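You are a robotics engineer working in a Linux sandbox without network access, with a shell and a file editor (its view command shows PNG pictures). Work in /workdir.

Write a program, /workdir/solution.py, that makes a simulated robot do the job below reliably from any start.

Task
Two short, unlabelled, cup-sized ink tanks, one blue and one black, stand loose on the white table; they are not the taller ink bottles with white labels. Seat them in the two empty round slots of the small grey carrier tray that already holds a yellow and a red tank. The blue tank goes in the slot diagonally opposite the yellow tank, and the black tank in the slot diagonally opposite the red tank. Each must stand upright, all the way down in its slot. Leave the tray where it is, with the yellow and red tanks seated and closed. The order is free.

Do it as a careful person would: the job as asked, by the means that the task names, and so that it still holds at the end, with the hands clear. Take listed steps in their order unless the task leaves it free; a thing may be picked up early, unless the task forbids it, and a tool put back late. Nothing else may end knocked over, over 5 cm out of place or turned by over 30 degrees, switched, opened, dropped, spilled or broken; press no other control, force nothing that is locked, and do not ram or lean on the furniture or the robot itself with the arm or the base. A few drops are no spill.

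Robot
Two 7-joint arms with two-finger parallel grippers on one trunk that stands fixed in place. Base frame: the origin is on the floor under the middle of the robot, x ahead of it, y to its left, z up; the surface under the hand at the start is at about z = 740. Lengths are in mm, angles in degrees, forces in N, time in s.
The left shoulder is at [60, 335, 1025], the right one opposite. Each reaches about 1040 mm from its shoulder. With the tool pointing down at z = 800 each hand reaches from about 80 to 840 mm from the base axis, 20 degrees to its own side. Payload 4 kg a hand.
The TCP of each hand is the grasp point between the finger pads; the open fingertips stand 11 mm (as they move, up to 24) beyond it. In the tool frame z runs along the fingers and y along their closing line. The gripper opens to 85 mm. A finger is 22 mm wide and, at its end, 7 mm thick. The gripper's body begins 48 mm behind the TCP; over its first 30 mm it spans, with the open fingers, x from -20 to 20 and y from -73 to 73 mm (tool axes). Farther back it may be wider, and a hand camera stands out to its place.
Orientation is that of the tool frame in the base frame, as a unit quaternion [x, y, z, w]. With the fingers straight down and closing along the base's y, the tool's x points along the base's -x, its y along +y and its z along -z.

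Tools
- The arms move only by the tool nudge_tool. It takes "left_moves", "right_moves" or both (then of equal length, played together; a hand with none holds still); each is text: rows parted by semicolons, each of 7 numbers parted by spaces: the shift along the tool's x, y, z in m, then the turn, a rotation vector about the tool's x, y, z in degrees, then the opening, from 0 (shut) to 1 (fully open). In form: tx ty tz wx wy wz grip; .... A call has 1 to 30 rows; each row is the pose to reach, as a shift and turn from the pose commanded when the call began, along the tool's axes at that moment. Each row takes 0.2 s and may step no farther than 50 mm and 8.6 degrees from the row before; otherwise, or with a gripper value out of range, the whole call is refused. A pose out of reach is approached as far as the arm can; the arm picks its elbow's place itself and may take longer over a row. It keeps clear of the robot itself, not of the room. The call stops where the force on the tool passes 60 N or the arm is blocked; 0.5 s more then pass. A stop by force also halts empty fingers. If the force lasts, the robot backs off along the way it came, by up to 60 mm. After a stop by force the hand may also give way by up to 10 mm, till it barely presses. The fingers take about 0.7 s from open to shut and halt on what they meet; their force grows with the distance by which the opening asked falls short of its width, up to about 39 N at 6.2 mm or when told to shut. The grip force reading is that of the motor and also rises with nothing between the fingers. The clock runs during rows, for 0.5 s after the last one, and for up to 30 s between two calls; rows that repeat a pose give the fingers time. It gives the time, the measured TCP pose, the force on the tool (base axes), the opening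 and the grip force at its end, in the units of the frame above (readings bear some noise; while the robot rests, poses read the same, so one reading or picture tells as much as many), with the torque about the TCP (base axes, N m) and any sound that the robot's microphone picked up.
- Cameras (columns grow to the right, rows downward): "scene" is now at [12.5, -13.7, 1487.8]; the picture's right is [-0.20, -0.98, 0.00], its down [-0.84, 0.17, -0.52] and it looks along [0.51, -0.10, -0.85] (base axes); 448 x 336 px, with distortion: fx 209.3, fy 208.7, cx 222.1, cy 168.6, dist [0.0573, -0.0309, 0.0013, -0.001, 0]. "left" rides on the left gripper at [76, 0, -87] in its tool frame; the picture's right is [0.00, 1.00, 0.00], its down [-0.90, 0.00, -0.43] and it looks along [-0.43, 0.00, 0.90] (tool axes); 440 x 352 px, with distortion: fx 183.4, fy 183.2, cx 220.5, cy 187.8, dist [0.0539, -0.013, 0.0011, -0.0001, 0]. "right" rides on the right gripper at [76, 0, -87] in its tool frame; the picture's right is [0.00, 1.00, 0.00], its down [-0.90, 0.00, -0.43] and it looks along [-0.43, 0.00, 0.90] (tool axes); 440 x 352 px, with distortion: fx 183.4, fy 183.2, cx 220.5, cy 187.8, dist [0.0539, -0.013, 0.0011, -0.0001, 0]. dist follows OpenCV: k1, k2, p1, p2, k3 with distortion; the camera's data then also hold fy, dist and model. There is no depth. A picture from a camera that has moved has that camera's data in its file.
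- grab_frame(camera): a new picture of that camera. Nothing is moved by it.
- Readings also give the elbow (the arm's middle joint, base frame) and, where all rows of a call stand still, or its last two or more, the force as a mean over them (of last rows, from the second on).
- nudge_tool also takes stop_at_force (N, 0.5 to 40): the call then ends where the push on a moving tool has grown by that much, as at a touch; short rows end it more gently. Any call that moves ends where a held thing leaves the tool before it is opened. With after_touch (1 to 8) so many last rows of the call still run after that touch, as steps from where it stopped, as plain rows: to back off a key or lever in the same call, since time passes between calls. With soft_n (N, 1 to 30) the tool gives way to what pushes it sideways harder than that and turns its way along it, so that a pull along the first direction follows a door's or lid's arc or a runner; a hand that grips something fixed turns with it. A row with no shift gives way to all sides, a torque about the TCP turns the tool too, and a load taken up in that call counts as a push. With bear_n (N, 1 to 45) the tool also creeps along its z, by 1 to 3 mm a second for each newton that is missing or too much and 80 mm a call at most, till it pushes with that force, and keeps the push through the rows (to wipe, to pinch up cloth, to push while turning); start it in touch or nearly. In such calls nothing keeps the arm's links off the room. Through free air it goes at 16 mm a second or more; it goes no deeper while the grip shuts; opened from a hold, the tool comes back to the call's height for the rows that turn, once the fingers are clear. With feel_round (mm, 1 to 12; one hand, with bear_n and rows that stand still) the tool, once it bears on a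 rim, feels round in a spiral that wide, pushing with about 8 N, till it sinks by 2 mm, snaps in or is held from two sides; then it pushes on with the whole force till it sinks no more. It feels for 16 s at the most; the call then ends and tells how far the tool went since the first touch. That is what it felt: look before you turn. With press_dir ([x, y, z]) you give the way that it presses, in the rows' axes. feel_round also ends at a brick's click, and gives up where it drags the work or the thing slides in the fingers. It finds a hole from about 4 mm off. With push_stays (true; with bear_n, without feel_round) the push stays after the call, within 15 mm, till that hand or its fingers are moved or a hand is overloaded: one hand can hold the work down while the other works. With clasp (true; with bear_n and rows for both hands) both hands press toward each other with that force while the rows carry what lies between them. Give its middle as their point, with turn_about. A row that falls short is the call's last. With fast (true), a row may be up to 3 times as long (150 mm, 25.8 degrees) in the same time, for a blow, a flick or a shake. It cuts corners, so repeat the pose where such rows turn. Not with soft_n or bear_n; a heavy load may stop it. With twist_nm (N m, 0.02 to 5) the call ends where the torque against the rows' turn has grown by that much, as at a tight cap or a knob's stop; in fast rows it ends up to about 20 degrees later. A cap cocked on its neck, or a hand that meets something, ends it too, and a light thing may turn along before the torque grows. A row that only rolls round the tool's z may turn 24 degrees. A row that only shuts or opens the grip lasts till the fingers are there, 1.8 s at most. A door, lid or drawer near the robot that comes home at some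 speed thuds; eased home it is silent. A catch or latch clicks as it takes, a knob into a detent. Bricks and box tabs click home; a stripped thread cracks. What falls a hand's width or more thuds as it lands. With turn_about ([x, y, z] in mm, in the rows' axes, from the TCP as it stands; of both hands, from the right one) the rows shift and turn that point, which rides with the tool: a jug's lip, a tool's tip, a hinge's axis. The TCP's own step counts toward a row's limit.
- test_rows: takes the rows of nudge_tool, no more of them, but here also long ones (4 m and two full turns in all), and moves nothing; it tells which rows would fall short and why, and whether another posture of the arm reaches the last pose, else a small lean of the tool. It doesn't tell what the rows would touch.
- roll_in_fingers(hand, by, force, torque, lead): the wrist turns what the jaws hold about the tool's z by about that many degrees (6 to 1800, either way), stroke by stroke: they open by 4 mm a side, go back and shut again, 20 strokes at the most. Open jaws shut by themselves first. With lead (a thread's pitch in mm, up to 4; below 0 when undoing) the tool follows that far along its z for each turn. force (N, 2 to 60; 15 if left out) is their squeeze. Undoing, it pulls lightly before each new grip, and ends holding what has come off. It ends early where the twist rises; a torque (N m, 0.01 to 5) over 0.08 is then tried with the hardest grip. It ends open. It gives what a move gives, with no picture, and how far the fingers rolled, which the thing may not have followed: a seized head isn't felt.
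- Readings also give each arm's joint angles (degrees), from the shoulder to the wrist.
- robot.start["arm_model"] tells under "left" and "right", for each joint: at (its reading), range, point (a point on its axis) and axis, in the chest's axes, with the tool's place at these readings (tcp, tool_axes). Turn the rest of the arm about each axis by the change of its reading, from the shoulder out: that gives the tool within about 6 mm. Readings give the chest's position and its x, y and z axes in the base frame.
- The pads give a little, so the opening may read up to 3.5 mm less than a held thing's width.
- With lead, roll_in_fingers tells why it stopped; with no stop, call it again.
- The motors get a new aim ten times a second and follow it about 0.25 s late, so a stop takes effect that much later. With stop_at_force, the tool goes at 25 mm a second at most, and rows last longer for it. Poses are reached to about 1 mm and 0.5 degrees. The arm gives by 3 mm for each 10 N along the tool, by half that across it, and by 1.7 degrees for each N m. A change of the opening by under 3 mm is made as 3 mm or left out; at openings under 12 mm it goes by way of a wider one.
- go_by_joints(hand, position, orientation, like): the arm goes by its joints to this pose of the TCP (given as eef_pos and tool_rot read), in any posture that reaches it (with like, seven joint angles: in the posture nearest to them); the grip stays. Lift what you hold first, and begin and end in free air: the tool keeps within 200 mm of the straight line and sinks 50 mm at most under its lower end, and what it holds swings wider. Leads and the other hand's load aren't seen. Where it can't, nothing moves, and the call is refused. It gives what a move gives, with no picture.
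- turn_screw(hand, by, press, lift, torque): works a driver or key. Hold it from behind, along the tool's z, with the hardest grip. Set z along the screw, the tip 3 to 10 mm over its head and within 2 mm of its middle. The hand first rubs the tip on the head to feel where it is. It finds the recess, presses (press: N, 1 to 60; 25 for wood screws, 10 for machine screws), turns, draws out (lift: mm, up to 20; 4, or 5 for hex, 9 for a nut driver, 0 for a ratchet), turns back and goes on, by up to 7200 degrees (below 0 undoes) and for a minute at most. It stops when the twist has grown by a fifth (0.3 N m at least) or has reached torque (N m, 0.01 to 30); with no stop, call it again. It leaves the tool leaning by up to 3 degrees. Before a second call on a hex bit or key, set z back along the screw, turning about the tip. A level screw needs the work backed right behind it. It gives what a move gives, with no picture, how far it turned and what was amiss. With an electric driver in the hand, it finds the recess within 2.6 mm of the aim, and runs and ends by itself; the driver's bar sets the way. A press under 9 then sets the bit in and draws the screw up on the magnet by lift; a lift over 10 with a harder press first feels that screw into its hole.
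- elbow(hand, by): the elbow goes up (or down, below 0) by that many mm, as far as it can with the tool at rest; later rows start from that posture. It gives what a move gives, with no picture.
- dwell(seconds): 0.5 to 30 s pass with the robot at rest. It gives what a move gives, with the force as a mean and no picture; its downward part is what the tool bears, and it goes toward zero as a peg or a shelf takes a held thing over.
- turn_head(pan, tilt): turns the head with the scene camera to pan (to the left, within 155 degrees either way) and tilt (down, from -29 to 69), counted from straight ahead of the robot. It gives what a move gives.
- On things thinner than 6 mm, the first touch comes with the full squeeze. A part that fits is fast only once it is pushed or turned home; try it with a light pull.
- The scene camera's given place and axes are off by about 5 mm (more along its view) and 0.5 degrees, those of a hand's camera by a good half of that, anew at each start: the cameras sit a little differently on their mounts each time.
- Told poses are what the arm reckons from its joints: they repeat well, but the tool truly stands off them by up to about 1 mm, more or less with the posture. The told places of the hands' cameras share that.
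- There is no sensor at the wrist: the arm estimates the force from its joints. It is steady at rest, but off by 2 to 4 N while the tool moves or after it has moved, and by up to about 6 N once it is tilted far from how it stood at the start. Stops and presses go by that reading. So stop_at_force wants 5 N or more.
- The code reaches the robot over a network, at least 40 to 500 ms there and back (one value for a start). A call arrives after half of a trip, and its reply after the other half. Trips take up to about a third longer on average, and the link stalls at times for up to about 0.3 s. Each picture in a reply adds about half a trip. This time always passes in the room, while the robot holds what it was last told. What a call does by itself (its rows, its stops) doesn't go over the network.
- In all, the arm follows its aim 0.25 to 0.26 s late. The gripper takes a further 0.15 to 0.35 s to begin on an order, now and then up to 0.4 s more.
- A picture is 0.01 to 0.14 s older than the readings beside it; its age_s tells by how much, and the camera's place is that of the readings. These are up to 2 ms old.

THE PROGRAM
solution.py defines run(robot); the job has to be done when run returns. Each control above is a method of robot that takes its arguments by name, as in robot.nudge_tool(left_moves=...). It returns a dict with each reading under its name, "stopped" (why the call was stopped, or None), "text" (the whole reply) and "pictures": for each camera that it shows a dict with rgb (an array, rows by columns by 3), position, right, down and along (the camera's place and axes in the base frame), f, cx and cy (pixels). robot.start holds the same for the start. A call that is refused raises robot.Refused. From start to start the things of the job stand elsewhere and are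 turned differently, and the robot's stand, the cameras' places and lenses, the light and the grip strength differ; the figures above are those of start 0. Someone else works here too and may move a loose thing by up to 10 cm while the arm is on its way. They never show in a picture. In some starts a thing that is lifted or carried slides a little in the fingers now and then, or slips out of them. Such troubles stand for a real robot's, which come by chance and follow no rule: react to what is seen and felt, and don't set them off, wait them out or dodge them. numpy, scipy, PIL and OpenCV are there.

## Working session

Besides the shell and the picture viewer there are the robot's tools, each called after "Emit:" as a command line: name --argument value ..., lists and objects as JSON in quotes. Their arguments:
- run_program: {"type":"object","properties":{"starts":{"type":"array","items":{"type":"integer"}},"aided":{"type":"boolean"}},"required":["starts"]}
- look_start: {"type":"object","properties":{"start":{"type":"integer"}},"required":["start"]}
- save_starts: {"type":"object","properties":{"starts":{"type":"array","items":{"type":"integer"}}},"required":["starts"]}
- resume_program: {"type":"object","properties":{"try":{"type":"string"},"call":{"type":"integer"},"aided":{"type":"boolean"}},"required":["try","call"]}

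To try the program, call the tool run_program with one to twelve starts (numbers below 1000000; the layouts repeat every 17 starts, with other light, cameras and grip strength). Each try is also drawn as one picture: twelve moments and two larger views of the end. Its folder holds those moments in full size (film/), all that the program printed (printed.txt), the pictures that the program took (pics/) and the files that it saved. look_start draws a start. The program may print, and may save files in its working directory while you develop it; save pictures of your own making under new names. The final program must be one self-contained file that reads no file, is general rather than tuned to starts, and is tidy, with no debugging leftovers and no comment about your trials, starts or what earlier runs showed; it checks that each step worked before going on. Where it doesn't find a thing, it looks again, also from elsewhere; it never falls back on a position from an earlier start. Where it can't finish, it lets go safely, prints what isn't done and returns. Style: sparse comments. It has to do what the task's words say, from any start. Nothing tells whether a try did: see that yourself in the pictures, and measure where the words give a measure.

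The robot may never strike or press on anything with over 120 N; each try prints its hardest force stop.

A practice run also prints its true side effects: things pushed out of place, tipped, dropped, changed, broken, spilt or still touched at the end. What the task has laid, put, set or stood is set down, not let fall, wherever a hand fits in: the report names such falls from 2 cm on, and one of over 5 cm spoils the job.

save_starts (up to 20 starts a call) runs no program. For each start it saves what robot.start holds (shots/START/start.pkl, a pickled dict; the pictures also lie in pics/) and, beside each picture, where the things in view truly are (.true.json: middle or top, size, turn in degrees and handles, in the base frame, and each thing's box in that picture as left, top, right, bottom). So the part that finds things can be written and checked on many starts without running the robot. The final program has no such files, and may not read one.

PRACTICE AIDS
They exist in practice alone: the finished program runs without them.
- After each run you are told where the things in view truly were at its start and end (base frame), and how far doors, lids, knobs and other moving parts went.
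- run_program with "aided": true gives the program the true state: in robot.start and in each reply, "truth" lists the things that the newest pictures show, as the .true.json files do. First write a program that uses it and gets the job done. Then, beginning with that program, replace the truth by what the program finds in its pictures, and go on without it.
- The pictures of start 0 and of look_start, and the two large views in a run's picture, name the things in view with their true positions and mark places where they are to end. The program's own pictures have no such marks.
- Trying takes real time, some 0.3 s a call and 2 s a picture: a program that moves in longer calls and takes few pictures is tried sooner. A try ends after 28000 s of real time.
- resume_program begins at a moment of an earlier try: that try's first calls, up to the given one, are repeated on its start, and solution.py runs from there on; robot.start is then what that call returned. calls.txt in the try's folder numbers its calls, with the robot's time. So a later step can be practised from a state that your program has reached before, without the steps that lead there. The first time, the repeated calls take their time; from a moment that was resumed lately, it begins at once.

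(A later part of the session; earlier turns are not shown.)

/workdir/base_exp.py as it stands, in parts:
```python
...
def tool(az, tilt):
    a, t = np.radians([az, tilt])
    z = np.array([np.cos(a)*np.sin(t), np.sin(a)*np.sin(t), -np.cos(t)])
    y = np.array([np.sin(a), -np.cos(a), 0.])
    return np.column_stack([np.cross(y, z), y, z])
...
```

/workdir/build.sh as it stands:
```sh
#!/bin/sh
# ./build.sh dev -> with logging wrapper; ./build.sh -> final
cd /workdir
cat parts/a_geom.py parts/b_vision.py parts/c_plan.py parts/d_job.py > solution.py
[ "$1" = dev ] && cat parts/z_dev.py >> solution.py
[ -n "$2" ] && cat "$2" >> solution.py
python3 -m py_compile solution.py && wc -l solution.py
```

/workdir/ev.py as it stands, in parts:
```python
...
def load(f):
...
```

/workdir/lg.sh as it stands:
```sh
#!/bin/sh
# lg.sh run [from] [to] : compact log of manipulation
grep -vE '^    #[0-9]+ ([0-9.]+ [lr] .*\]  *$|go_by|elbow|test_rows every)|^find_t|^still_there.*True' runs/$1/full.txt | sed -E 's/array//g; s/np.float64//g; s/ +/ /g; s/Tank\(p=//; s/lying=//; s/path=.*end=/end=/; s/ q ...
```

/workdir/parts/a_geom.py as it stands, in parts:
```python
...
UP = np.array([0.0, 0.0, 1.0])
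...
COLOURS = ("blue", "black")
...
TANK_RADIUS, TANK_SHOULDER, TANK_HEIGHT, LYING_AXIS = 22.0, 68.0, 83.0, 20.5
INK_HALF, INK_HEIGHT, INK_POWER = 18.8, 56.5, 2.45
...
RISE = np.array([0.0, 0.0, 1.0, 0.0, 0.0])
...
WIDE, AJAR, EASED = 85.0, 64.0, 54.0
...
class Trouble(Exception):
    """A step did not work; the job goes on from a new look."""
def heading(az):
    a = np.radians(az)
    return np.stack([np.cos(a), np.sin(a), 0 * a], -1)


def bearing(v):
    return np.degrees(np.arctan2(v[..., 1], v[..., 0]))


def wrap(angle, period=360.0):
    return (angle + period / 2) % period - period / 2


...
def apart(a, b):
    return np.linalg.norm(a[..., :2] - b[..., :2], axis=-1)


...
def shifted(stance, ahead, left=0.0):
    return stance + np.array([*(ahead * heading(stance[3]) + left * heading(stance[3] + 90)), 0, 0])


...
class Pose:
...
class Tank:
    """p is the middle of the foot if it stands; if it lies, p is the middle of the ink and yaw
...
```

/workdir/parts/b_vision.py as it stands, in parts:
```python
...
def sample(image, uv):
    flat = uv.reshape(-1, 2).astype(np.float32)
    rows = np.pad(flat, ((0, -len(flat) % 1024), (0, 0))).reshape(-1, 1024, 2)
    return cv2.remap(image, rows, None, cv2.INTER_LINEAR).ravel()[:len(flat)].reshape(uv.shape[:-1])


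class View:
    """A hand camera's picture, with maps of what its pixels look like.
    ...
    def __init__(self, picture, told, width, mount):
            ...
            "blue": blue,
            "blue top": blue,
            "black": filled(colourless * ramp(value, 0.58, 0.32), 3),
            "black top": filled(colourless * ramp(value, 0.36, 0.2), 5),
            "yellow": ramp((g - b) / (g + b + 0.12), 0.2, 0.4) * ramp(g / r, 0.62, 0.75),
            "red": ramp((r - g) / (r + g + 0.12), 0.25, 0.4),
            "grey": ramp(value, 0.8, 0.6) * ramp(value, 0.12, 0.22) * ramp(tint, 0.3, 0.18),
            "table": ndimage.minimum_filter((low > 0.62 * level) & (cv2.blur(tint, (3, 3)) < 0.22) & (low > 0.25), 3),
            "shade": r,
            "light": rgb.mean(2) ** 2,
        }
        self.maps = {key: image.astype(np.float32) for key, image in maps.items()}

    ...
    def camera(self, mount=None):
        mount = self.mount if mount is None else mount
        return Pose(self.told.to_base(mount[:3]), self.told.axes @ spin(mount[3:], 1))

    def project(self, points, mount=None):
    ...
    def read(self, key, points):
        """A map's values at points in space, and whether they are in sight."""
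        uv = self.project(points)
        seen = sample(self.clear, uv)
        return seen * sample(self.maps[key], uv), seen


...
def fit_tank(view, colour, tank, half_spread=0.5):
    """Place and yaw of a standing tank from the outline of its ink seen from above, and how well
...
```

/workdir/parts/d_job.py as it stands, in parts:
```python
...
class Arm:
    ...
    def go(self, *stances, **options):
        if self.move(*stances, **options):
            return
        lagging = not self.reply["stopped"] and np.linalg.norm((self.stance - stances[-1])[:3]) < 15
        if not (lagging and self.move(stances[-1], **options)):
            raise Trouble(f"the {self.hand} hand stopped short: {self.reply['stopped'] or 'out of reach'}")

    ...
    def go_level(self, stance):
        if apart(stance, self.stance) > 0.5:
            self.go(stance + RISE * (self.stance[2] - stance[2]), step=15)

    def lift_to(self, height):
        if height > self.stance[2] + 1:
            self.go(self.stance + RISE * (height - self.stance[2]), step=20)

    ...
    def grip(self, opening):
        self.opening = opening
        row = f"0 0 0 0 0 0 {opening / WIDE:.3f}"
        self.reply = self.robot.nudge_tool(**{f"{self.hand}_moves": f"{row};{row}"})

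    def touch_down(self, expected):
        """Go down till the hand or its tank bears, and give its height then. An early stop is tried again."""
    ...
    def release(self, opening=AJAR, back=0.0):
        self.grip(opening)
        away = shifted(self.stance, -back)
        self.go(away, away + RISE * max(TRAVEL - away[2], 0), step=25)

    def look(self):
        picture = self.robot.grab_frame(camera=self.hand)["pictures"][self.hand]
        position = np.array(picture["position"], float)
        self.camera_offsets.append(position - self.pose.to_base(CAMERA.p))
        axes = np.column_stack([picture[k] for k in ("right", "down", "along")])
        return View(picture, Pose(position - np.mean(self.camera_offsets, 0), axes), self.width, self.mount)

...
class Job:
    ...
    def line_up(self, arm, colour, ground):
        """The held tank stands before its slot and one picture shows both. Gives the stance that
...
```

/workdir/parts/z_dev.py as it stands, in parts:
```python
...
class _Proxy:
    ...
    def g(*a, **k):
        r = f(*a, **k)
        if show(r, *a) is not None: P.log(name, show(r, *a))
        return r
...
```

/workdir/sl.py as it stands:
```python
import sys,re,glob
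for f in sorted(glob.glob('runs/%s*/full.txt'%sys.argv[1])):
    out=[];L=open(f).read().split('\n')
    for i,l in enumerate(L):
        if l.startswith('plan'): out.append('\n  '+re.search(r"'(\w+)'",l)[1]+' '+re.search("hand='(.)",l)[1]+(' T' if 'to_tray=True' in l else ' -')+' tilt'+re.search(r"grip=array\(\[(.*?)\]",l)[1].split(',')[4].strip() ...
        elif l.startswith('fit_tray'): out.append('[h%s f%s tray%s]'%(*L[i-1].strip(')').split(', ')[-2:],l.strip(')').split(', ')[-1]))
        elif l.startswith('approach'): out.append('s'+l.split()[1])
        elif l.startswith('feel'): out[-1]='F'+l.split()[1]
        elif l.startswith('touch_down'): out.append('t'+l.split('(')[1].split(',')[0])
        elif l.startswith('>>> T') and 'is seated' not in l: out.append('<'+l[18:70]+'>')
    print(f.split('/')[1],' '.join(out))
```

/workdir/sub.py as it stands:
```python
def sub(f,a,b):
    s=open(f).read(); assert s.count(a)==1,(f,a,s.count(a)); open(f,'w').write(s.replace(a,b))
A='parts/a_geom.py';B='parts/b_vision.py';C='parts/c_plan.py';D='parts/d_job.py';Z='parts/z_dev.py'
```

View /workdir/m1.png

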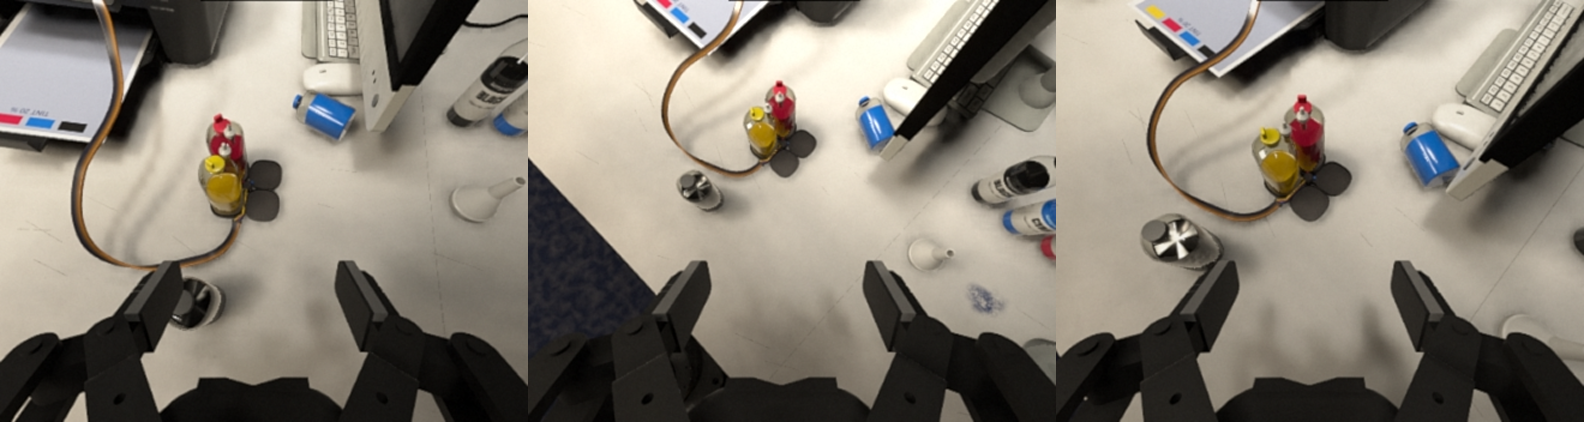

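```bash
cd /workdir && cat > ds.py <<'EOF'
# dataset of fit calls: (run, index, site, colour, guess p, yaw)
import glob,re,pickle,numpy as np
D=[]
for f in sorted(glob.glob('runs/01[0-9]*/full.txt')+glob.glob('runs/02*/full.txt')):
    run=f.split('/')[1]
    try: V=pickle.load(open(f.replace('full.txt','views.pkl'),'rb'))
    except Exception: continue
    got={}
    for l in open(f):
        m=re.search(r' pic (\d+) ',l)
        if m: i=int(m[1])
        if l.startswith(('fit_tank','locate')) and i<len(V) and 'None' not in l:
            c=re.search(r"'(\w+)'",l)[1]; p=np.array(re.search(r'array\(\[(.*?)\]',l)[1].split(','),float)
            by=[b for b in V[i]['by'] if b in('inspect','pick','line_up','approach','seat')]
            got[i]=((by or ['?'])[-1]+('_hi' if V[i]['by'][-1]=='look_from' else ''),c,p)
    for i,(k,c,p) in got.items():
        T=V[i]['T'].get({'blue':'sealed cyan ink tank','black':'sealed black ink tank'}[c])
        D.append(dict(run=run,i=i,site=k,colour=c,p=p,T=T,V={a:V[i][a] for a in('pic','told','width','mount','hand','n')}))
pickle.dump(D,open('ds.pkl','wb'))
from collections import Counter
print(Counter((d['site'],d['T'] is not None) for d in D))
EOF
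python3 ds.py; ls -la ds.pkl
```

```text
Counter({('inspect_hi', True): 170, ('pick_hi', True): 139, ('pick', True): 134, ('approach', True): 93, ('inspect_hi', False): 67, ('pick_hi', False): 65, ('line_up', True): 56, ('pick', False): 31, ('?_hi', True): 29, ('seat', True): 24, ('line_up', False): 16, ('approach', False): 16})
-rw-r--r-- 1 agent agent 391077950 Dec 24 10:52 ds.pkl
```

```bash
cd /workdir && cat > e13.py <<'EOF'
import pickle,numpy as np,sys
from collections import defaultdict
from multiprocessing import Pool
exec(''.join(open('parts/%s.py'%p).read() for p in('a_geom','b_vision','c_plan')))
D=[d for d in pickle.load(open('ds.pkl','rb')) if d['site'] in sys.argv[1].split(',') and d['T'] and d['T']['tilt']<3 and not (d['run']=='021_start41' and d['i']>45)]
def mk(V): return View(V['pic'],Pose(*V['told']),V['width'],V['mount'])
def lev(v):
    rgb=v.pic['rgb'].astype(np.float32)+1; light=rgb.min(2)
    lit=(v.clear>0)&(light>=np.percentile(light[v.clear>0],60)); rgb/=np.median(rgb[lit],0)
    level=cv2.morphologyEx(cv2.blur(rgb.min(2),(5,5)),cv2.MORPH_CLOSE,np.ones((51,51),np.uint8))
    return np.maximum(cv2.blur(level,(15,15)),0.3)
def one(d):
    v=mk(d['V']); r=v.maps['shade']; out={}
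    tp=np.array([*d['T']['centre'][:2],740.])
    for name,m in (('plain',r),('c.5',np.minimum(r,.5)*2),('c.35',np.minimum(r,.35)/.35),('sqrt.5',np.sqrt(np.minimum(r,.5)*2))):
        v.maps['shade']=m.astype(np.float32)
        fs=[fit_tank(v,d['colour'],Tank(tp+(dx,dy,0),half=h)) for dx,dy,h in ((0,0,18.8),(4,0,20),(0,4,20),(-4,0,20),(0,-4,18.8),(6,6,20))]
        t,f=max(fs,key=lambda f:f[1])
        out[name]=(t.half,f,*(t.p-tp)[:2],np.median([apart(t.p,g.p) for g,_ in fs]),max(apart(t.p,g.p) for g,_ in fs))
    return d['site'],d['colour'],d['run'],d['i'],out
if __name__=='__main__':
    R=defaultdict(list)
    for s,c,run,i,o in Pool(2).map(one,D):
        for k,x in o.items(): R[s,c,k].append(x)
    for k,x in sorted(R.items()):
        x=np.array(x); print(k,len(x),'half',np.percentile(x[:,0],[0,10,50,90,100]).round(1),'fit',np.percentile(x[:,1],[0,10,50]).round(2),'err',x[:,2:4].mean(0).round(1),x[:,2:4].std(0).round(2),'spread',np.percentile(x[:,4],[50,90,100]).round(1),(x[:,5]>1.5).mean().round(2))
EOF
time python3 e13.py pick,line_up,pick_hi
```

```text
('line_up', 'black', 'c.35') 27 half [17.9 18.  18.3 18.7 19. ] fit [0.56 0.62 0.77] err [0.3 0.4] [0.75 0.55] spread [0.1 1.3 1.7] 1.0
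('line_up', 'black', 'c.5') 27 half [18.  18.2 18.5 18.8 19. ] fit [0.59 0.67 0.84] err [0.3 0.4] [0.74 0.49] spread [0.1 0.5 1.4] 0.85
('line_up', 'black', 'plain') 27 half [18.1 18.2 18.6 19.  20.9] fit [0.63 0.66 0.85] err [0.2 0.5] [0.94 0.89] spread [1.2 2.1 3.4] 1.0
('line_up', 'black', 'sqrt.5') 27 half [17.9 18.1 18.4 18.7 19. ] fit [0.59 0.65 0.8 ] err [0.2 0.3] [0.73 0.5 ] spread [0.1 0.3 0.5] 1.0
('line_up', 'blue', 'c.35') 29 half [18.1 18.2 18.4 18.6 18.8] fit [0.63 0.66 0.76] err [0.2 0.5] [0.64 0.74] spread [0.5 1.6 2.8] 1.0
('line_up', 'blue', 'c.5') 29 half [18.1 18.4 18.6 18.8 19.4] fit [0.61 0.71 0.81] err [0.2 0.4] [0.84 1.01] spread [0.3 1.8 3.5] 1.0
('line_up', 'blue', 'plain') 29 half [18.1 18.4 18.7 18.9 21.3] fit [0.65 0.7  0.84] err [0.4 0.5] [0.87 1.06] spread [1.  2.5 3.1] 1.0
('line_up', 'blue', 'sqrt.5') 29 half [18.1 18.2 18.4 18.7 18.8] fit [0.62 0.64 0.78] err [0.3 0.3] [0.7  0.66] spread [0.2 1.  1.4] 0.97
('pick', 'black', 'c.35') 68 half [18.3 18.5 18.8 19.2 21.2] fit [0.46 0.55 0.81] err [0.5 0.4] [0.96 0.68] spread [0.  0.6 2.9] 0.82
('pick', 'black', 'c.5') 68 half [18.3 18.6 18.9 19.4 21.7] fit [0.47 0.59 0.83] err [0.5 0.4] [1.02 0.87] spread [0.  0.5 2.9] 0.69
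('pick', 'black', 'plain') 68 half [18.5 18.7 18.9 20.8 21.8] fit [0.46 0.64 0.82] err [0.7 0.6] [1.17 1.07] spread [0.  2.8 3.4] 0.94
('pick', 'black', 'sqrt.5') 68 half [18.2 18.4 18.8 19.1 20.4] fit [0.43 0.53 0.82] err [0.4 0.3] [0.9  0.56] spread [0.  0.4 1.9] 0.62
('pick', 'blue', 'c.35') 61 half [18.2 18.4 18.8 19.  19.9] fit [0.49 0.62 0.8 ] err [0.2 0.4] [0.62 0.76] spread [0.  0.1 1.8] 0.72
('pick', 'blue', 'c.5') 61 half [18.5 18.7 18.9 19.1 21.2] fit [0.54 0.69 0.83] err [0.3 0.4] [0.84 0.73] spread [0.  0.1 2.6] 0.62
('pick', 'blue', 'plain') 61 half [18.6 18.8 19.  20.8 21.4] fit [0.61 0.69 0.83] err [0.5 0.7] [1.19 1.15] spread [0.  2.7 3.4] 0.98
('pick', 'blue', 'sqrt.5') 61 half [18.3 18.5 18.8 19.  19.9] fit [0.53 0.63 0.83] err [0.3 0.4] [0.68 0.65] spread [0.  0.1 1.5] 0.54
('pick_hi', 'black', 'c.35') 63 half [18.  18.3 18.9 19.3 19.7] fit [0.   0.53 0.8 ] err [0.7 0.3] [0.76 0.62] spread [0.  0.1 4. ] 0.06
('pick_hi', 'black', 'c.5') 63 half [18.8 18.9 19.2 19.7 20. ] fit [0.   0.66 0.83] err [0.9 0.3] [0.77 0.69] spread [0.  0.2 4. ] 0.03
('pick_hi', 'black', 'plain') 63 half [18.8 19.2 19.6 20.1 20.4] fit [0.   0.66 0.8 ] err [1.1 0.6] [0.85 0.76] spread [0.1 0.2 4.2] 0.02
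('pick_hi', 'black', 'sqrt.5') 63 half [18.4 18.7 19.  19.5 19.8] fit [0.   0.53 0.8 ] err [0.8 0.3] [0.79 0.61] spread [0.1 0.2 4. ] 0.05
('pick_hi', 'blue', 'c.35') 57 half [18.  18.4 18.9 19.3 19.6] fit [0.45 0.56 0.83] err [0.7 0.4] [0.68 0.69] spread [0.  0.1 0.7] 0.0
('pick_hi', 'blue', 'c.5') 57 half [18.7 19.  19.4 19.7 20.2] fit [0.59 0.72 0.88] err [0.9 0.6] [0.71 0.67] spread [0.  0.1 0.8] 0.0
('pick_hi', 'blue', 'plain') 57 half [19.  19.7 20.  20.3 20.8] fit [0.66 0.78 0.89] err [1.4 1.1] [0.7  0.74] spread [0.  0.1 0.7] 0.0
('pick_hi', 'blue', 'sqrt.5') 57 half [18.4 18.7 19.2 19.5 20. ] fit [0.47 0.62 0.8 ] err [0.8 0.4] [0.76 0.62] spread [0.1 0.2 0.7] 0.0
real	1m47.534s
user	3m28.103s
sys	0m0.744s
```

```bash
cd /workdir && python3 - <<'EOF'
from sub import *
sub(B,'"shade": r,','"shade": np.sqrt(np.minimum(2 * r, 1)),')
EOF
cat > e14.py <<'EOF'
import pickle,numpy as np,sys,os
from collections import defaultdict
exec(''.join(open('parts/%s.py'%p).read() for p in('a_geom','b_vision','c_plan')))
np.set_printoptions(precision=1, suppress=True, linewidth=200)
def mk(V): return View(V['pic'],Pose(*V['told']),V['width'],V['mount'])
if not os.path.exists('pairs.pkl'):
    D=pickle.load(open('ds.pkl','rb')); P=[]; first=None
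    for d in D:
        if d['site'] in('line_up','seat'): first=d
        elif d['site']=='approach' and d['T'] and first and first['run']==d['run'] and d['i']-first['i']<6: P.append((first,d))
    pickle.dump(P,open('pairs.pkl','wb'))
P=pickle.load(open('pairs.pkl','rb'))
def slide(first,later,tank,mode):
    eye=first.camera().p
    grid=np.array([(x,y,0) for x,y in product(np.arange(-22,22.1,.7),repeat=2)]); r=np.linalg.norm(grid,axis=1)
    ink=tank.p+grid[r<mode['R']]+UP*INK_HEIGHT
    ink=ink[apart(eye+(ink-eye)*((tank.p[2]+TANK_HEIGHT-eye[2])/(ink[0,2]-eye[2])),tank.p)>10.5]
    cap=tank.p+grid[r<10.5]+UP*TANK_HEIGHT
    pts=np.vstack([ink,cap]); uv=first.project(pts); ok=sample(first.clear,uv)>mode.get('clear',-1); pts=pts[ok]
    A,B=first.maps['shade'],later.maps['shade']
    if mode.get('hp'): A,B=(x-cv2.GaussianBlur(x,(0,0),mode['hp']) for x in (A,B))
    ref=sample(A,uv[ok]); ahead=heading(bearing(first.tool.axes[:,2]))
    S=np.array([(s,a) for s in np.arange(-3,22,.5) for a in np.arange(-2,2.1,.5)])
    got=sample(B,first.project(pts[None]+(-S[:,:1]*UP+S[:,1:]*ahead)[:,None]))
    if mode['cost']=='ncc':
        g=got-got.mean(1,keepdims=True); q=ref-ref.mean(); sc=g@q/np.linalg.norm(g,axis=1)/np.linalg.norm(q)
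    else: sc=1-np.minimum(abs(got-ref),.15).mean(1)/.15
    k=sc.argmax(); return S[k,0],S[k,1],sc[k]
if __name__=='__main__':
    modes=[dict(R=20,cost='ncc'),dict(R=21.5,cost='ncc'),dict(R=20,cost='l1'),dict(R=20,cost='ncc',hp=4),dict(R=21.5,cost='ncc',hp=3)]
    E=[]
    for a,b in P:
        va,vb=mk(a['V']),mk(b['V']); t,_=fit_tank(va,a['colour'],Tank(np.append(a['p'][:2],740)))
        true=(vb.tool.p[2]-va.tool.p[2])-(b['T']['centre'][2]-a['T']['centre'][2])
        r=[slide(va,vb,t,m) for m in modes]; E.append([x[0]-true for x in r])
        if true>2 or max(abs(np.array(E[-1])))>2 or min(x[2] for x in r)<.45: print(a['run'],b['i'],a['colour'],'d%.0f'%apart(va.tool.p,vb.tool.p),'true %.1f'%true,b['T']['tilt'],'|'.join('%.1f %.1f %.2f'%x for x in r))
    E=np.array(E); print(len(E),E.mean(0),E.std(0),abs(E).max(0))
EOF
time python3 e14.py
```

```text
021_start40 31 blue d26 true 0.6 1 -1.5 -0.5 0.97|0.5 0.0 0.95|0.0 0.0 0.81|-2.0 -0.5 0.92|0.0 0.0 0.89
021_start41 45 blue d25 true 16.6 1 11.0 -1.0 0.84|12.5 -0.5 0.81|18.0 0.0 0.53|11.5 -1.0 0.65|14.0 -0.5 0.54
53 [-0.5 -0.3 -0.4 -0.6 -0.5] [0.9 0.7 0.4 0.8 0.5] [5.6 4.1 1.4 5.1 2.6]
real	0m28.846s
user	0m43.385s
sys	0m5.981s
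```

```bash
cd /workdir && cat > slides.py <<'EOF'

_seat = Job.seat
def _s(self, arm, colour, ground):
    if getattr(self, 'did' + colour, 0): return _seat(self, arm, colour, ground)
    setattr(self, 'did' + colour, 1)
    over, held = self.line_up(arm, colour, ground)
    home = arm.stance.copy()
    for s in (0, 4, 9, 14):
        if s:
            arm.grip(EASED); arm.go(home + RISE * s); arm.grip(0)
        arm.lift_to(home[2] + s + 20)
        for short in (58, 40, 20, 0):
            arm.go_level(shifted(over, -short)); slidepic(arm)
        arm.go_level(home); arm.touch_down(home[2] + s)
    arm.release()
    raise Trouble('data taken')
def slidepic(arm): return arm.look()
Job.seat = _s
EOF
./build.sh dev slides.py
```

```text
1225 solution.py
```

Emit:
run_program --starts '[45,46,0,12,7]' --aided true

```text
start 45: the program ran to its end; ended at 808 s after 432 calls; force stops 0; side effects: none; picture: runs/022_start45/film.png
truly, at the start (base frame, mm): sealed cyan ink tank middle [623.0, 115.0, 782.0], turned 17.0 degrees; cyan tank seat top [872.0, -72.0, 743.0], turned -90.0 degrees; sealed black ink tank middle [630.0, -277.0, 782.0], turned -90.0 degrees; black tank seat top [827.0, -72.0, 743.0], turned -90.0 degrees; ink tube middle [876.0, 98.0, 821.0]
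truly, at the end (base frame, mm): sealed cyan ink tank middle [873.0, -71.0, 785.0], turned 70.0 degrees; cyan tank seat top [873.0, -71.0, 743.0], turned -90.0 degrees; sealed black ink tank middle [829.0, -72.0, 785.0], turned -6.0 degrees; black tank seat top [828.0, -71.0, 743.0], turned -90.0 degrees
truly, parts that move: spray bottle trigger turns from 0 (shut) to 20 (open) degrees: -0 at the start, -0 to -0 on the way, -0 at the end; mouse button slides from 0 (shut) to 1 (open) mm: -0 at the start, -0 to -0 on the way, -0 at the end; computer power button slides from 0 (shut) to 2 (open) mm: -0 at the start, -0 to -0 on the way, -0 at the end; control panel turns from 0 (shut) to 72 (open) degrees: 57 at the start, 57 to 57 on the way, 57 at the end; output tray slides from 0 (shut) to 160 (open) mm: 160 at the start, 160 to 160 on the way, 160 at the end; start key slides from 0 (shut) to 1 (open) mm: -0 at the start, -0 to -0 on the way, -0 at the end; ink key slides from 0 (shut) to 1 (open) mm: -0 at the start, -0 to -0 on the way, -0 at the end; stop key slides from 0 (shut) to 1 (open) mm: -0 at the start, -0 to -0 on the way, -0 at the end
204s Trying again: data taken
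287s Trying again: the blue tank may not stand all the way down
551s Trying again: data taken
650s Trying again: the black tank may not stand all the way down
807s The blue tank is seated.
807s The black tank is seated.

start 46: the program ran to its end; ended at 2227 s after 1303 calls; force stops 0; side effects: none; picture: runs/022_start46/film.png
truly, at the start (base frame, mm): sealed cyan ink tank middle [654.0, 20.0, 782.0], turned 167.0 degrees; cyan tank seat top [873.0, -22.0, 743.0], turned -90.0 degrees; sealed black ink tank middle [575.0, -55.0, 782.0], turned 168.0 degrees; black tank seat top [828.0, -22.0, 743.0], turned -90.0 degrees; yellow tank stopper middle [827.0, 22.0, 825.0], turned -90.0 degrees; ink tube middle [876.0, 148.0, 821.0]
truly, at the end (base frame, mm): sealed cyan ink tank middle [649.0, 243.0, 782.0], turned 90.0 degrees; cyan tank seat top [889.0, 30.0, 743.0], turned -73.0 degrees; sealed black ink tank middle [575.0, -55.0, 782.0], turned 168.0 degrees; black tank seat top [846.0, 17.0, 743.0], turned -73.0 degrees
truly, parts that move: mouse button slides from 0 (shut) to 1 (open) mm: -0 at the start, -0 to -0 on the way, -0 at the end; computer power button slides from 0 (shut) to 2 (open) mm: -0 at the start, -0 to -0 on the way, -0 at the end; escape key slides from 0 (shut) to 2 (open) mm: -0 at the start, -0 to -0 on the way, -0 at the end; control panel turns from 0 (shut) to 72 (open) degrees: 57 at the start, 57 to 57 on the way, 57 at the end; start key slides from 0 (shut) to 1 (open) mm: -0 at the start, -0 to -0 on the way, -0 at the end; feed key slides from 0 (shut) to 1 (open) mm: -0 at the start, -0 to -0 on the way, -0 at the end; ink key slides from 0 (shut) to 1 (open) mm: -0 at the start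, -0 to -0 on the way, -0 at the end; number one key slides from 0 (shut) to 2 (open) mm: -0 at the start, -0 to -0 on the way, -0 at the end
174s Trying again: data taken
217s Trying again: the tray is not where it was
253s Trying again: the tray's slots are not clear to see
326s Trying again: the blue tank slipped, or the hand was stopped
371s Trying again: the blue tank slipped, or the hand was stopped
430s Trying again: the right hand stopped short: out of reach
480s Trying again: nothing was felt where it should be
549s Trying again: the right hand stopped short: out of reach
661s Trying again: the right hand stopped short: out of reach
776s Trying again: the right hand stopped short: out of reach
894s Trying again: the right hand stopped short: out of reach
940s Trying again: the blue tank slipped, or the hand was stopped
1044s Trying again: the right hand stopped short: out of reach
1086s Trying again: the blue tank slipped, or the hand was stopped
1246s Trying again: the blue tank slipped, or the hand was stopped
1449s Trying again: the blue tank slipped, or the hand was stopped
1753s Trying again: the blue tank slipped, or the hand was stopped
1828s Trying again: the blue tank slipped, or the hand was stopped
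2000s Trying again: the blue tank slipped, or the hand was stopped
2106s Trying again: the blue tank slipped, or the hand was stopped
2210s Trying again: the blue tank slipped, or the hand was stopped
2226s Not done: the blue tank is not seated.
2226s Not done: the black tank is not seated.

start 0: the program ran to its end; ended at 525 s after 299 calls; force stops 0; side effects: none; picture: runs/022_start0/film.png
truly, at the start (base frame, mm): sealed cyan ink tank middle [578.0, 43.0, 782.0], turned 93.0 degrees; cyan tank seat top [772.0, -72.0, 743.0], turned -90.0 degrees; sealed black ink tank middle [564.0, -167.0, 782.0], turned 131.0 degrees; black tank seat top [727.0, -72.0, 743.0], turned -90.0 degrees; funnel middle [775.0, -315.0, 769.0], turned -70.0 degrees; yellow ink tank middle [727.0, -28.0, 782.0], turned -90.0 degrees; magenta tank stopper middle [773.0, -28.0, 825.0], turned -90.0 degrees; ink tube middle [776.0, 98.0, 821.0]; magenta ink tank middle [773.0, -28.0, 782.0], turned -90.0 degrees; ink tank holder middle [750.0, -50.0, 746.0], turned -90.0 degrees
truly, at the end (base frame, mm): sealed cyan ink tank middle [773.0, -72.0, 785.0], turned 108.0 degrees; cyan tank seat top [773.0, -72.0, 743.0], turned -90.0 degrees; sealed black ink tank middle [728.0, -71.0, 785.0], turned -175.0 degrees; black tank seat top [728.0, -72.0, 743.0], turned -90.0 degrees; spray bottle trigger middle [755.0, 587.0, 965.0], turned to -0.0 degrees (shut 0.0, open 20.0); spray bottle middle [755.0, 550.0, 875.0], turned -90.0 degrees; index card middle [650.0, 650.0, 740.0], turned -5.0 degrees; waste ink beaker middle [770.0, -515.0, 778.0], turned -90.0 degrees; funnel middle [775.0, -315.0, 769.0], turned -70.0 degrees
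truly, parts that move: spray bottle trigger turns from 0 (shut) to 20 (open) degrees: -0 at the start, -0 to -0 on the way, -0 at the end; control panel turns from 0 (shut) to 72 (open) degrees: 57 at the start, 57 to 57 on the way, 57 at the end; output tray slides from 0 (shut) to 160 (open) mm: 160 at the start, 160 to 160 on the way, 160 at the end; computer power button slides from 0 (shut) to 2 (open) mm: -0 at the start, -0 to -0 on the way, -0 at the end; mouse button slides from 0 (shut) to 1 (open) mm: -0 at the start, -0 to -0 on the way, -0 at the end
196s Trying again: data taken
408s Trying again: data taken
514s The blue tank is seated.
514s The black tank is seated.

start 12: the program ran to its end; ended at 515 s after 295 calls; force stops 0; side effects: none; picture: runs/022_start12/film.png
truly, at the start (base frame, mm): sealed cyan ink tank middle [654.0, 20.0, 782.0], turned 167.0 degrees; cyan tank seat top [873.0, -22.0, 743.0], turned -90.0 degrees; sealed black ink tank middle [575.0, -55.0, 782.0], turned 168.0 degrees; black tank seat top [828.0, -22.0, 743.0], turned -90.0 degrees
truly, at the end (base frame, mm): sealed cyan ink tank middle [873.0, -22.0, 785.0], turned -135.0 degrees; cyan tank seat top [873.0, -22.0, 743.0], turned -90.0 degrees; sealed black ink tank middle [828.0, -22.0, 785.0], turned -121.0 degrees; black tank seat top [828.0, -22.0, 743.0], turned -90.0 degrees
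truly, parts that move: mouse button slides from 0 (shut) to 1 (open) mm: -0 at the start, -0 to -0 on the way, -0 at the end; computer power button slides from 0 (shut) to 2 (open) mm: -0 at the start, -0 to -0 on the way, -0 at the end
186s Trying again: data taken
403s Trying again: data taken
513s The blue tank is seated.
513s The black tank is seated.

start 7: the program ran to its end; ended at 472 s after 294 calls; force stops 0; side effects: none; picture: runs/022_start7/film.png
truly, at the start (base frame, mm): sealed cyan ink tank middle [667.0, 258.0, 782.0], turned -1.0 degrees; cyan tank seat top [823.0, 28.0, 743.0], turned -90.0 degrees; sealed black ink tank middle [538.0, -141.0, 782.0], turned 31.0 degrees; black tank seat top [778.0, 28.0, 743.0], turned -90.0 degrees
truly, at the end (base frame, mm): sealed cyan ink tank middle [823.0, 28.0, 785.0], turned 20.0 degrees; sealed black ink tank middle [778.0, 28.0, 785.0], turned 99.0 degrees; black tank seat top [778.0, 28.0, 743.0], turned -90.0 degrees
truly, parts that move: control panel turns from 0 (shut) to 72 (open) degrees: 57 at the start, 57 to 57 on the way, 57 at the end; computer power button slides from 0 (shut) to 2 (open) mm: -0 at the start, -0 to -0 on the way, -0 at the end; mouse button slides from 0 (shut) to 1 (open) mm: -0 at the start, -0 to -0 on the way, -0 at the end; output tray slides from 0 (shut) to 160 (open) mm: 160 at the start, 160 to 160 on the way, 160 at the end; start key slides from 0 (shut) to 1 (open) mm: -0 at the start, -0 to -0 on the way, -0 at the end; stop key slides from 0 (shut) to 1 (open) mm: -0 at the start, -0 to -0 on the way, -0 at the end; ink key slides from 0 (shut) to 1 (open) mm: -0 at the start, -0 to -0 on the way, -0 at the end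; feed key slides from 0 (shut) to 1 (open) mm: -0 at the start, -0 to -0 on the way, -0 at the end
177s Trying again: data taken
374s Trying again: data taken
461s The blue tank is seated.
461s The black tank is seated.
```

```bash
cd /workdir && cat > e15.py <<'EOF'
from e14 import *
import glob,re
if not os.path.exists('pairs2.pkl'):
    Q=[]
    for f in sorted(glob.glob('runs/022*/views.pkl')):
        V=pickle.load(open(f,'rb')); first=None;n=0
        for i,v in enumerate(V):
            if 'slidepic' in v['by']:
                if 'line_up' in V[i-1]['by']: first=V[i-1]; n+=1
                c=COLOURS[n-1]; nm={'blue':'sealed cyan ink tank','black':'sealed black ink tank'}[c]
                mkd=lambda v,i:dict(run=f.split('/')[1],i=i,colour=c,V={a:v[a] for a in('pic','told','width','mount')},T=v['T'][nm],p=np.array(v['T'][nm]['centre']))
                Q.append((mkd(first,0),mkd(v,i)))
    pickle.dump(Q,open('pairs2.pkl','wb'))
Q=pickle.load(open('pairs2.pkl','rb'))
if __name__=='__main__':
    modes=[dict(R=20,cost='l1'),dict(R=21.5,cost='l1'),dict(R=21.5,cost='ncc',hp=3)]
    E=[];last=None
    for a,b in Q:
        va,vb=mk(a['V']),mk(b['V'])
        t,_=fit_tank(va,a['colour'],Tank(np.append(a['p'][:2],740)))
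        true=(vb.tool.p[2]-va.tool.p[2])-(b['T']['centre'][2]-a['T']['centre'][2])
        r=[slide(va,vb,t,m) for m in modes]; E.append([x[0]-true for x in r])
        if abs(E[-1][0])>2 or r[0][2]<.45 or b['T']['tilt']>2: print(a['run'],b['i'],a['colour'],'d%.0f'%apart(va.tool.p,vb.tool.p),'true %.1f'%true,b['T']['tilt'],'|'.join('%.1f %.1f %.2f'%x for x in r))
    E=np.array(E); print(len(E),E.mean(0),E.std(0),abs(E).max(0))
EOF
python3 e15.py
```

```text
022_start0 59 black d66 true 15.5 0 13.5 2.0 0.69|14.0 2.0 0.62|13.0 2.0 0.63
022_start12 23 blue d86 true 4.0 0 6.5 0.5 0.61|6.0 0.5 0.59|5.0 0.5 0.83
022_start45 22 blue d63 true 4.8 0 7.0 1.5 0.70|7.0 1.5 0.66|4.5 1.0 0.90
022_start45 24 blue d25 true 9.6 1 7.5 1.5 0.73|7.5 1.5 0.70|9.5 2.0 0.90
022_start45 28 blue d25 true 15.1 0 13.0 2.0 0.73|13.0 2.0 0.70|13.5 2.0 0.84
022_start45 64 black d86 true 4.2 0 7.0 2.0 0.57|6.5 2.0 0.55|3.5 1.5 0.80
022_start45 69 black d28 true 14.3 0 12.0 2.0 0.70|11.5 2.0 0.68|11.5 2.0 0.83
022_start45 70 black d46 true 14.0 0 12.0 2.0 0.66|12.0 2.0 0.63|11.5 2.0 0.76
022_start46 20 blue d26 true 24.4 0 21.5 2.0 0.55|21.5 2.0 0.53|21.5 2.0 0.59
022_start46 21 blue d45 true 24.0 0 21.5 2.0 0.56|21.5 2.0 0.54|21.5 2.0 0.58
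022_start46 22 blue d65 true 24.1 0 21.5 2.0 0.57|21.5 2.0 0.54|21.5 2.0 0.60
022_start46 23 blue d85 true 24.3 0 21.5 2.0 0.58|21.5 2.0 0.56|21.5 2.0 0.60
022_start46 25 blue d45 true 9.0 0 6.5 2.0 0.61|6.5 2.0 0.62|6.5 2.0 0.72
022_start46 28 blue d27 true 13.7 0 10.5 2.0 0.64|11.0 2.0 0.63|11.0 2.0 0.73
022_start46 29 blue d44 true 14.2 0 10.5 2.0 0.62|10.5 2.0 0.63|11.0 2.0 0.73
022_start46 30 blue d64 true 13.3 0 11.0 2.0 0.60|11.0 2.0 0.59|10.5 2.0 0.70
022_start46 31 blue d85 true 13.7 1 11.5 2.0 0.61|11.5 2.0 0.59|11.0 2.0 0.72
144 [-0.2 -0.4 -0.9] [1.2 1.1 0.9] [3.7 3.7 3.2]
```

```bash
cd /workdir; python3 sl.py 022_start45 | cut -c1-200; ./lg.sh 022_start46 1 5000 | grep -E '^plan|>>>|calibr|reach|^touch|fit_tray' | sed -E 's/Planhand=//; s/ to_tray=/ /' | head -60 | cut -c1-210
```

```text
022_start45 
  blue r T tilt45. t793.0 [h18.19 f0.71 tray1.0] t792.9 t797.2 t801.9 t807.4 <data taken> 
  blue r T tilt45. t792.5 [h18.12 f0.57 tray1.0] s0.5 t796.7 F1.0 F2.2 <the blue tank may not stand all the way down> 
  blue r T tilt45. t787.6 
  blue r T tilt45. t792.3 [h18.17 f0.57 tray1.0] s0.6 t795.6 F1.1 F1.4 
  black r T tilt45. t792.3 [h17.97 f0.67 tray1.0] t792.2 t796.2 t801.6 t805.9 <data taken> 
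  black r T tilt45. t791.3 [h18.1 f0.57 tray1.0] s0.2 t795.5 F1.0 F1.4 F2.2 <the black tank may not stand all the way down> 
  black r T tilt45. t787.8 
  black r T tilt45. t791.9 [h18.17 f0.68 tray1.0] s0.5 t795.3 F0.6 F1.4 F1.5
calibrate 849.6 2.3 739.8 0.5 -1.4 -1.5 2.7 0.1 0.4 -0.1 1
plan blue right grip=639.4 14.2 792.  25.  45.  end=807.7 -98.4 792.  50.5 45.  True
touch_down 791.7 expected 791.7
fit_tray 849.5 1.8 739.8 0.3 1
touch_down 791.7 expected 791.7
touch_down 815.9 expected 795.7
touch_down 800.3 expected 800.7
touch_down 805.2 expected 805.7
>>> Trying again: data taken
plan blue right grip=803.6 -85.2 792.  8.  45.  end=807.2 -98.6 792.  50.3 45.  True
touch_down 792.9 expected 792.9
fit_tray 849.5 1.8 739.8 0.3 0
>>> Trying again: the tray is not where it was
touch_down 792.8 expected 772
calibrate 849.5 1.8 740.  0.3 -0.8 -0.8 2.6 0.5 0.1 -0.1 0
>>> Trying again: the trays slots are not clear to see
calibrate 860.4 46.  739.7 16.3 -1.  -1.4 2.9 0.2 0.3 0.  0.99
plan blue right grip=802.5 -91.4 792.  18.  45.  end=847.5 -62.2 792.  66.3 45.  True
>>> Trying again: the blue tank slipped or the hand was stopped
touch_down 823.1 expected 772
plan blue right grip=834.7 -51.7 792.  -0.1 45.  end=847.5 -62.2 792.  66.3 45.  True
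>>> Trying again: the blue tank slipped or the hand was stopped
touch_down 826 expected 772
plan blue right grip=837.9 -61.7 792.  44.1 45.  end=847.5 -62.2 792.  66.3 45.  True
touch_down 792.3 expected 792.3
fit_tray 860.3 45.4 739.7 16.3 1
 #263 429.8 r 4 873.1 -2.2 808.3 F  1.2 -0.8 -0.6 w 41.2 e  476 -264 1029 right hand out of reach approached as far as the arm can: row 2 row 2: joint
>>> Trying again: the right hand stopped short: out of reach
touch_down 797.8 expected 772
plan blue right grip=869.  0.1 792.  49.7 45.  end=847.4 -62.8 792.  66.3 45.  True
>>> Trying again: nothing was felt where it should be
touch_down 785.7 expected 772
plan blue right grip=837.6 -49.5 792.  4.2 45.  end=847.4 -62.8 792.  66.3 45.  True
touch_down 792.8 expected 792.3
fit_tray 860.5 45.3 739.7 16.2 1
 #328 549.0 r 4 872.2 -1.8 808.9 F -0.3 1.2 -2.8 w 41.2 e  475 -263 1035 right hand out of reach approached as far as the arm can: row 2 row 2: joint 
>>> Trying again: the right hand stopped short: out of reach
touch_down 798.6 expected 772
 #334 560.2 r 23 870.8 -2.5 874.8 F -0.7 1.9 -0.3 w 54.3 e  473 -262 1067 right hand out of reach approached as far as the arm can: row 1 row 1: joint
 #335 562.5 r 6 868.4 -3.2 907.8 F -0.5 0.5 -0.7 w 54.3 e  470 -261 1088 right hand out of reach approached as far as the arm can: row 3 row 3: joint 
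plan blue right grip=869.  0.5 792.  50.5 45.  end=847.4 -62.9 792.  66.2 45.  True
touch_down 788.8 expected 792
plan blue right grip=837.1 -49.4 792.  6.  45.  end=847.4 -62.9 792.  66.2 45.  True
touch_down 791.6 expected 791.2
fit_tray 860.5 45.2 739.7 16.4 1
 #391 661.1 r 4 873. -0.8 808.  F -0.8 1. -0.7 w 40.0 e  476 -265 1035 right hand out of reach approached as far as the arm can: row 2 row 2: joint 4 
>>> Trying again: the right hand stopped short: out of reach
touch_down 797.1 expected 772
plan blue right grip=869.2 2.9 792.  47.9 45.  end=847.7 -63.1 792.  66.4 45.  True
touch_down 786.2 expected 792.1
plan blue right grip=837.3 -48.7 792.  3.7 45.  end=847.7 -63.1 792.  66.4 45.  True
touch_down 794.3 expected 792.3
fit_tray 860.3 45.2 739.7 16.5 1
 #455 775.9 r 4 872.1 -3.5 810.2 F -0.7 1.1 -0.6 w 38.9 e  476 -265 1035 right hand out of reach approached as far as the arm can: row 2 row 2: joint 
>>> Trying again: the right hand stopped short: out of reach
touch_down 800.1 expected 772
plan blue right grip=868.2 1.5 792.  46.2 45.  end=847.7 -63.  792.  66.5 45.  True
touch_down 787.3 expected 793.3
plan blue right grip=837.7 -49.5 792.  6.1 45.  end=847.7 -63.  792.  66.5 45.  True
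touch_down 792.2 expected 792.3
```

```bash
cd /workdir && for r in 022_start45 021_start45; do grep -E ' pic |>>>|^touch|^feel|fit_tray' runs/$r/full.txt | grep -A1 -B9 'may not stand' | grep -vE '^touch_down \((76|85)' | sed -E "s/array|np.float64//g; s/[][(),']//g; s/\.0 / /g" | cut -c1-110; done; grep -B3 -A3 "(796.7" runs/022_start45/full.txt | cut -c1-130;  grep -B3 -A3 "(795.5" runs/022_start45/full.txt | cut -c1-130
```

```text
touch_down 792.5 expected 792.8
    #140 pic 37 blue 819 -138 782 41 0 black 630 -277 782 -90 0
fit_tray 852.3 -49.4 740.5 0.8 1.0
    #143 pic 38 blue 836 -117 797 42 0 black 630 -277 782 -90 0
touch_down 796.7 expected 795.8
feel 1.0
feel 2.2
>>> Trying again: the blue tank may not stand all the way down
    #164 pic 39 blue 873 -72 785 41 0 black 630 -277 782 -90 0
--
fit_tray 853.1 -49.3 740.5 0.5 1.0
    #335 pic 79 blue 873 -72 785 69 0 black 788 -114 797 -42 0
touch_down 795.5 expected 794.6
feel 1.0
feel 1.4
feel 2.2
>>> Trying again: the black tank may not stand all the way down
    #360 pic 80 blue 874 -72 785 70 0 black 829 -72 785 -43 0
touch_down 793.3 expected 792.7
    #104 pic 22 blue 873 -72 785 7 0 black 768 -132 782 -89 0
fit_tray 852.3 -49.5 740.4 0.4 1.0
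    #107 pic 23 blue 873 -72 785 7 0 black 787 -113 797 -89 0
touch_down 796.6 expected 796.6
feel 0.8
feel 3.0
>>> Trying again: the blue tank may not stand all the way down
    #128 pic 24 blue 873 -72 785 7 0 black 829 -72 785 -89 0
--
fit_tray 852.4 -48.8 740.4 0.3 1.0
    #310 pic 59 blue 873 -72 785 11 0 black 787 -113 796 -52 0
touch_down 796.6 expected 795.7
feel 1.1
feel 1.4
feel 2.2
>>> Trying again: the black tank may not stand all the way down
    #336 pic 60 blue 874 -72 785 11 0 black 829 -72 785 -52 2
--
fit_tray 852.9 -49.4 740.4 0.5 1.0
    #387 pic 71 blue 874 -72 785 11 0 black 787 -114 797 -49 0
touch_down 796.1 expected 795.3
feel 0.6
feel 1.4
feel 2.2
>>> Trying again: the black tank may not stand all the way down
    #412 pic 72 blue 874 -72 785 11 0 black 828 -72 785 -49 0
    #146 261.3 r 4 [864.2 -83.9 807.6] F [ 0.7 -1.3 -1.1] w 39.6 q [  7  69   1  50 -54  39  81] e [ 451 -288 1176]  
approach 0.5
    #147 264.3 r 14 [864.7 -83.7 796.7] F [ 2.4 -0.3  0.8] w 39.6 q [  7  70   0  50 -54  38  82] e [ 453 -290 1169] stopped in ro
touch_down (796.7, 'expected', 795.8)
    #148 265.9 r 2 [864.6 -83.9 796.3] F [ 2.1 -0.7  0.2] w 54.4 q [  7  70   0  50 -55  38  82] e [ 453 -290 1169]  
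    #149 268.1 r 7 [ 851.3 -100.9  874.9] F [ 0.6 -0.2 -0.9] w 54.4 q [  6  62   2  53 -51  43  77] e [ 429 -298 1225]  
    #150 269.8 r 2 [ 851.4 -101.   875. ] F [ 0.6 -0.2 -1. ] w 0.0 q [  6  62   2  53 -51  43  77] e [ 429 -299 1225]  
    #338 615.6 r 4 [819.1 -84.1 806.5] F [ 0.9 -1.9 -1.3] w 38.9 q [  9  62   2  68 -68  29  93] e [ 426 -276 1225]  
approach 0.2
    #339 618.6 r 14 [819.4 -83.2 795.5] F [ 1.6 -0.5  0.9] w 38.9 q [  8  63   0  68 -70  27  95] e [ 431 -282 1218] stopped in ro
touch_down (795.5, 'expected', 794.6)
    #340 620.2 r 2 [819.5 -83.5 795.2] F [ 1.1 -0.4  0.2] w 54.0 q [  9  63   1  68 -68  28  93] e [ 430 -277 1218]  
    #341 622.4 r 7 [804.8 -98.5 874.3] F [ 1.6 -0.5  0.7] w 54.0 q [  9  54   4  71 -63  33  86] e [ 396 -280 1273]  
    #342 624.2 r 2 [804.9 -98.7 874.6] F [ 1.5 -0.5  0.7] w 0.0 q [  9  54   4  71 -63  33  86] e [ 396 -281 1274]  
```

```bash
cd /workdir && cat > e16.py <<'EOF'
import pickle,numpy as np,sys
from collections import defaultdict
from multiprocessing import Pool
exec(''.join(open('parts/%s.py'%p).read() for p in('a_geom','b_vision','c_plan')))
D=[d for d in pickle.load(open('ds.pkl','rb')) if d['site'] in sys.argv[1].split(',') and d['T'] and d['T']['tilt']<3 and d['T']['centre'][2]<784 and not (d['run']=='021_start41' and d['i']>45)]
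def mk(V): return View(V['pic'],Pose(*V['told']),V['width'],V['mount'])
def one(d):
    v=mk(d['V']); out={}
    tp=np.array([*d['T']['centre'][:2],740.])
    t,f=fit_tank(v,d['colour'],Tank(tp+(2,-1,0)))
    return d['site'],d['colour'],d['run'],d['i'],wrap(t.yaw-d['T']['yaw'],90),f
if __name__=='__main__':
    R=defaultdict(list)
    for s,c,run,i,e,f in Pool(2).map(one,D): R[s,c].append((abs(e),run[1:3]+run[9:].rjust(3,'_'),i,f))
    for k,x in sorted(R.items()):
        x.sort(reverse=True); print(k,len(x),np.percentile([a[0] for a in x],[50,75,90,100]).round(0),[(round(a),b,c) for a,b,c,f in x[:6]])
EOF
python3 e16.py inspect_hi,pick_hi,pick,line_up
```

```text
('inspect_hi', 'black') 77 [ 5. 11. 35. 43.] [(43, '11_10', 29), (43, '21_40', 34), (40, '17__4', 31), (39, '20__9', 45), (39, '21_40', 46), (37, '11_13', 52)]
('inspect_hi', 'blue') 59 [ 5.  8. 31. 43.] [(43, '21_45', 48), (43, '11_13', 36), (41, '17_12', 20), (37, '21_45', 36), (32, '14__0', 25), (31, '14__0', 38)]
('line_up', 'black') 27 [14. 28. 36. 40.] [(40, '21_45', 22), (37, '17__1', 34), (37, '14__9', 23), (35, '17_12', 30), (34, '13_12', 22), (32, '16_12', 26)]
('line_up', 'blue') 29 [14. 23. 34. 44.] [(44, '21_45', 51), (39, '21_45', 45), (39, '13_12', 15), (32, '17__9', 23), (29, '16_12', 19), (24, '21_41', 44)]
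('pick', 'black') 62 [ 2.  4. 11. 32.] [(32, '21_45', 81), (26, '21_45', 69), (21, '21_45', 57), (17, '21_45', 21), (13, '20__9', 47), (11, '16_14', 40)]
('pick', 'blue') 59 [ 2.  3.  5. 16.] [(16, '21_45', 44), (13, '21_45', 38), (10, '21_45', 50), (9, '17__1', 22), (8, '11_10', 19), (5, '20__2', 22)]
('pick_hi', 'black') 57 [ 4. 12. 37. 44.] [(44, '21_45', 68), (42, '17__4', 32), (42, '21_45', 86), (40, '11_13', 53), (37, '21_45', 20), (37, '16_12', 24)]
('pick_hi', 'blue') 55 [ 4.  9. 40. 44.] [(44, '21_45', 43), (44, '17_12', 21), (43, '21_45', 37), (43, '14__0', 39), (42, '21_41', 42), (41, '21_45', 49)]
```

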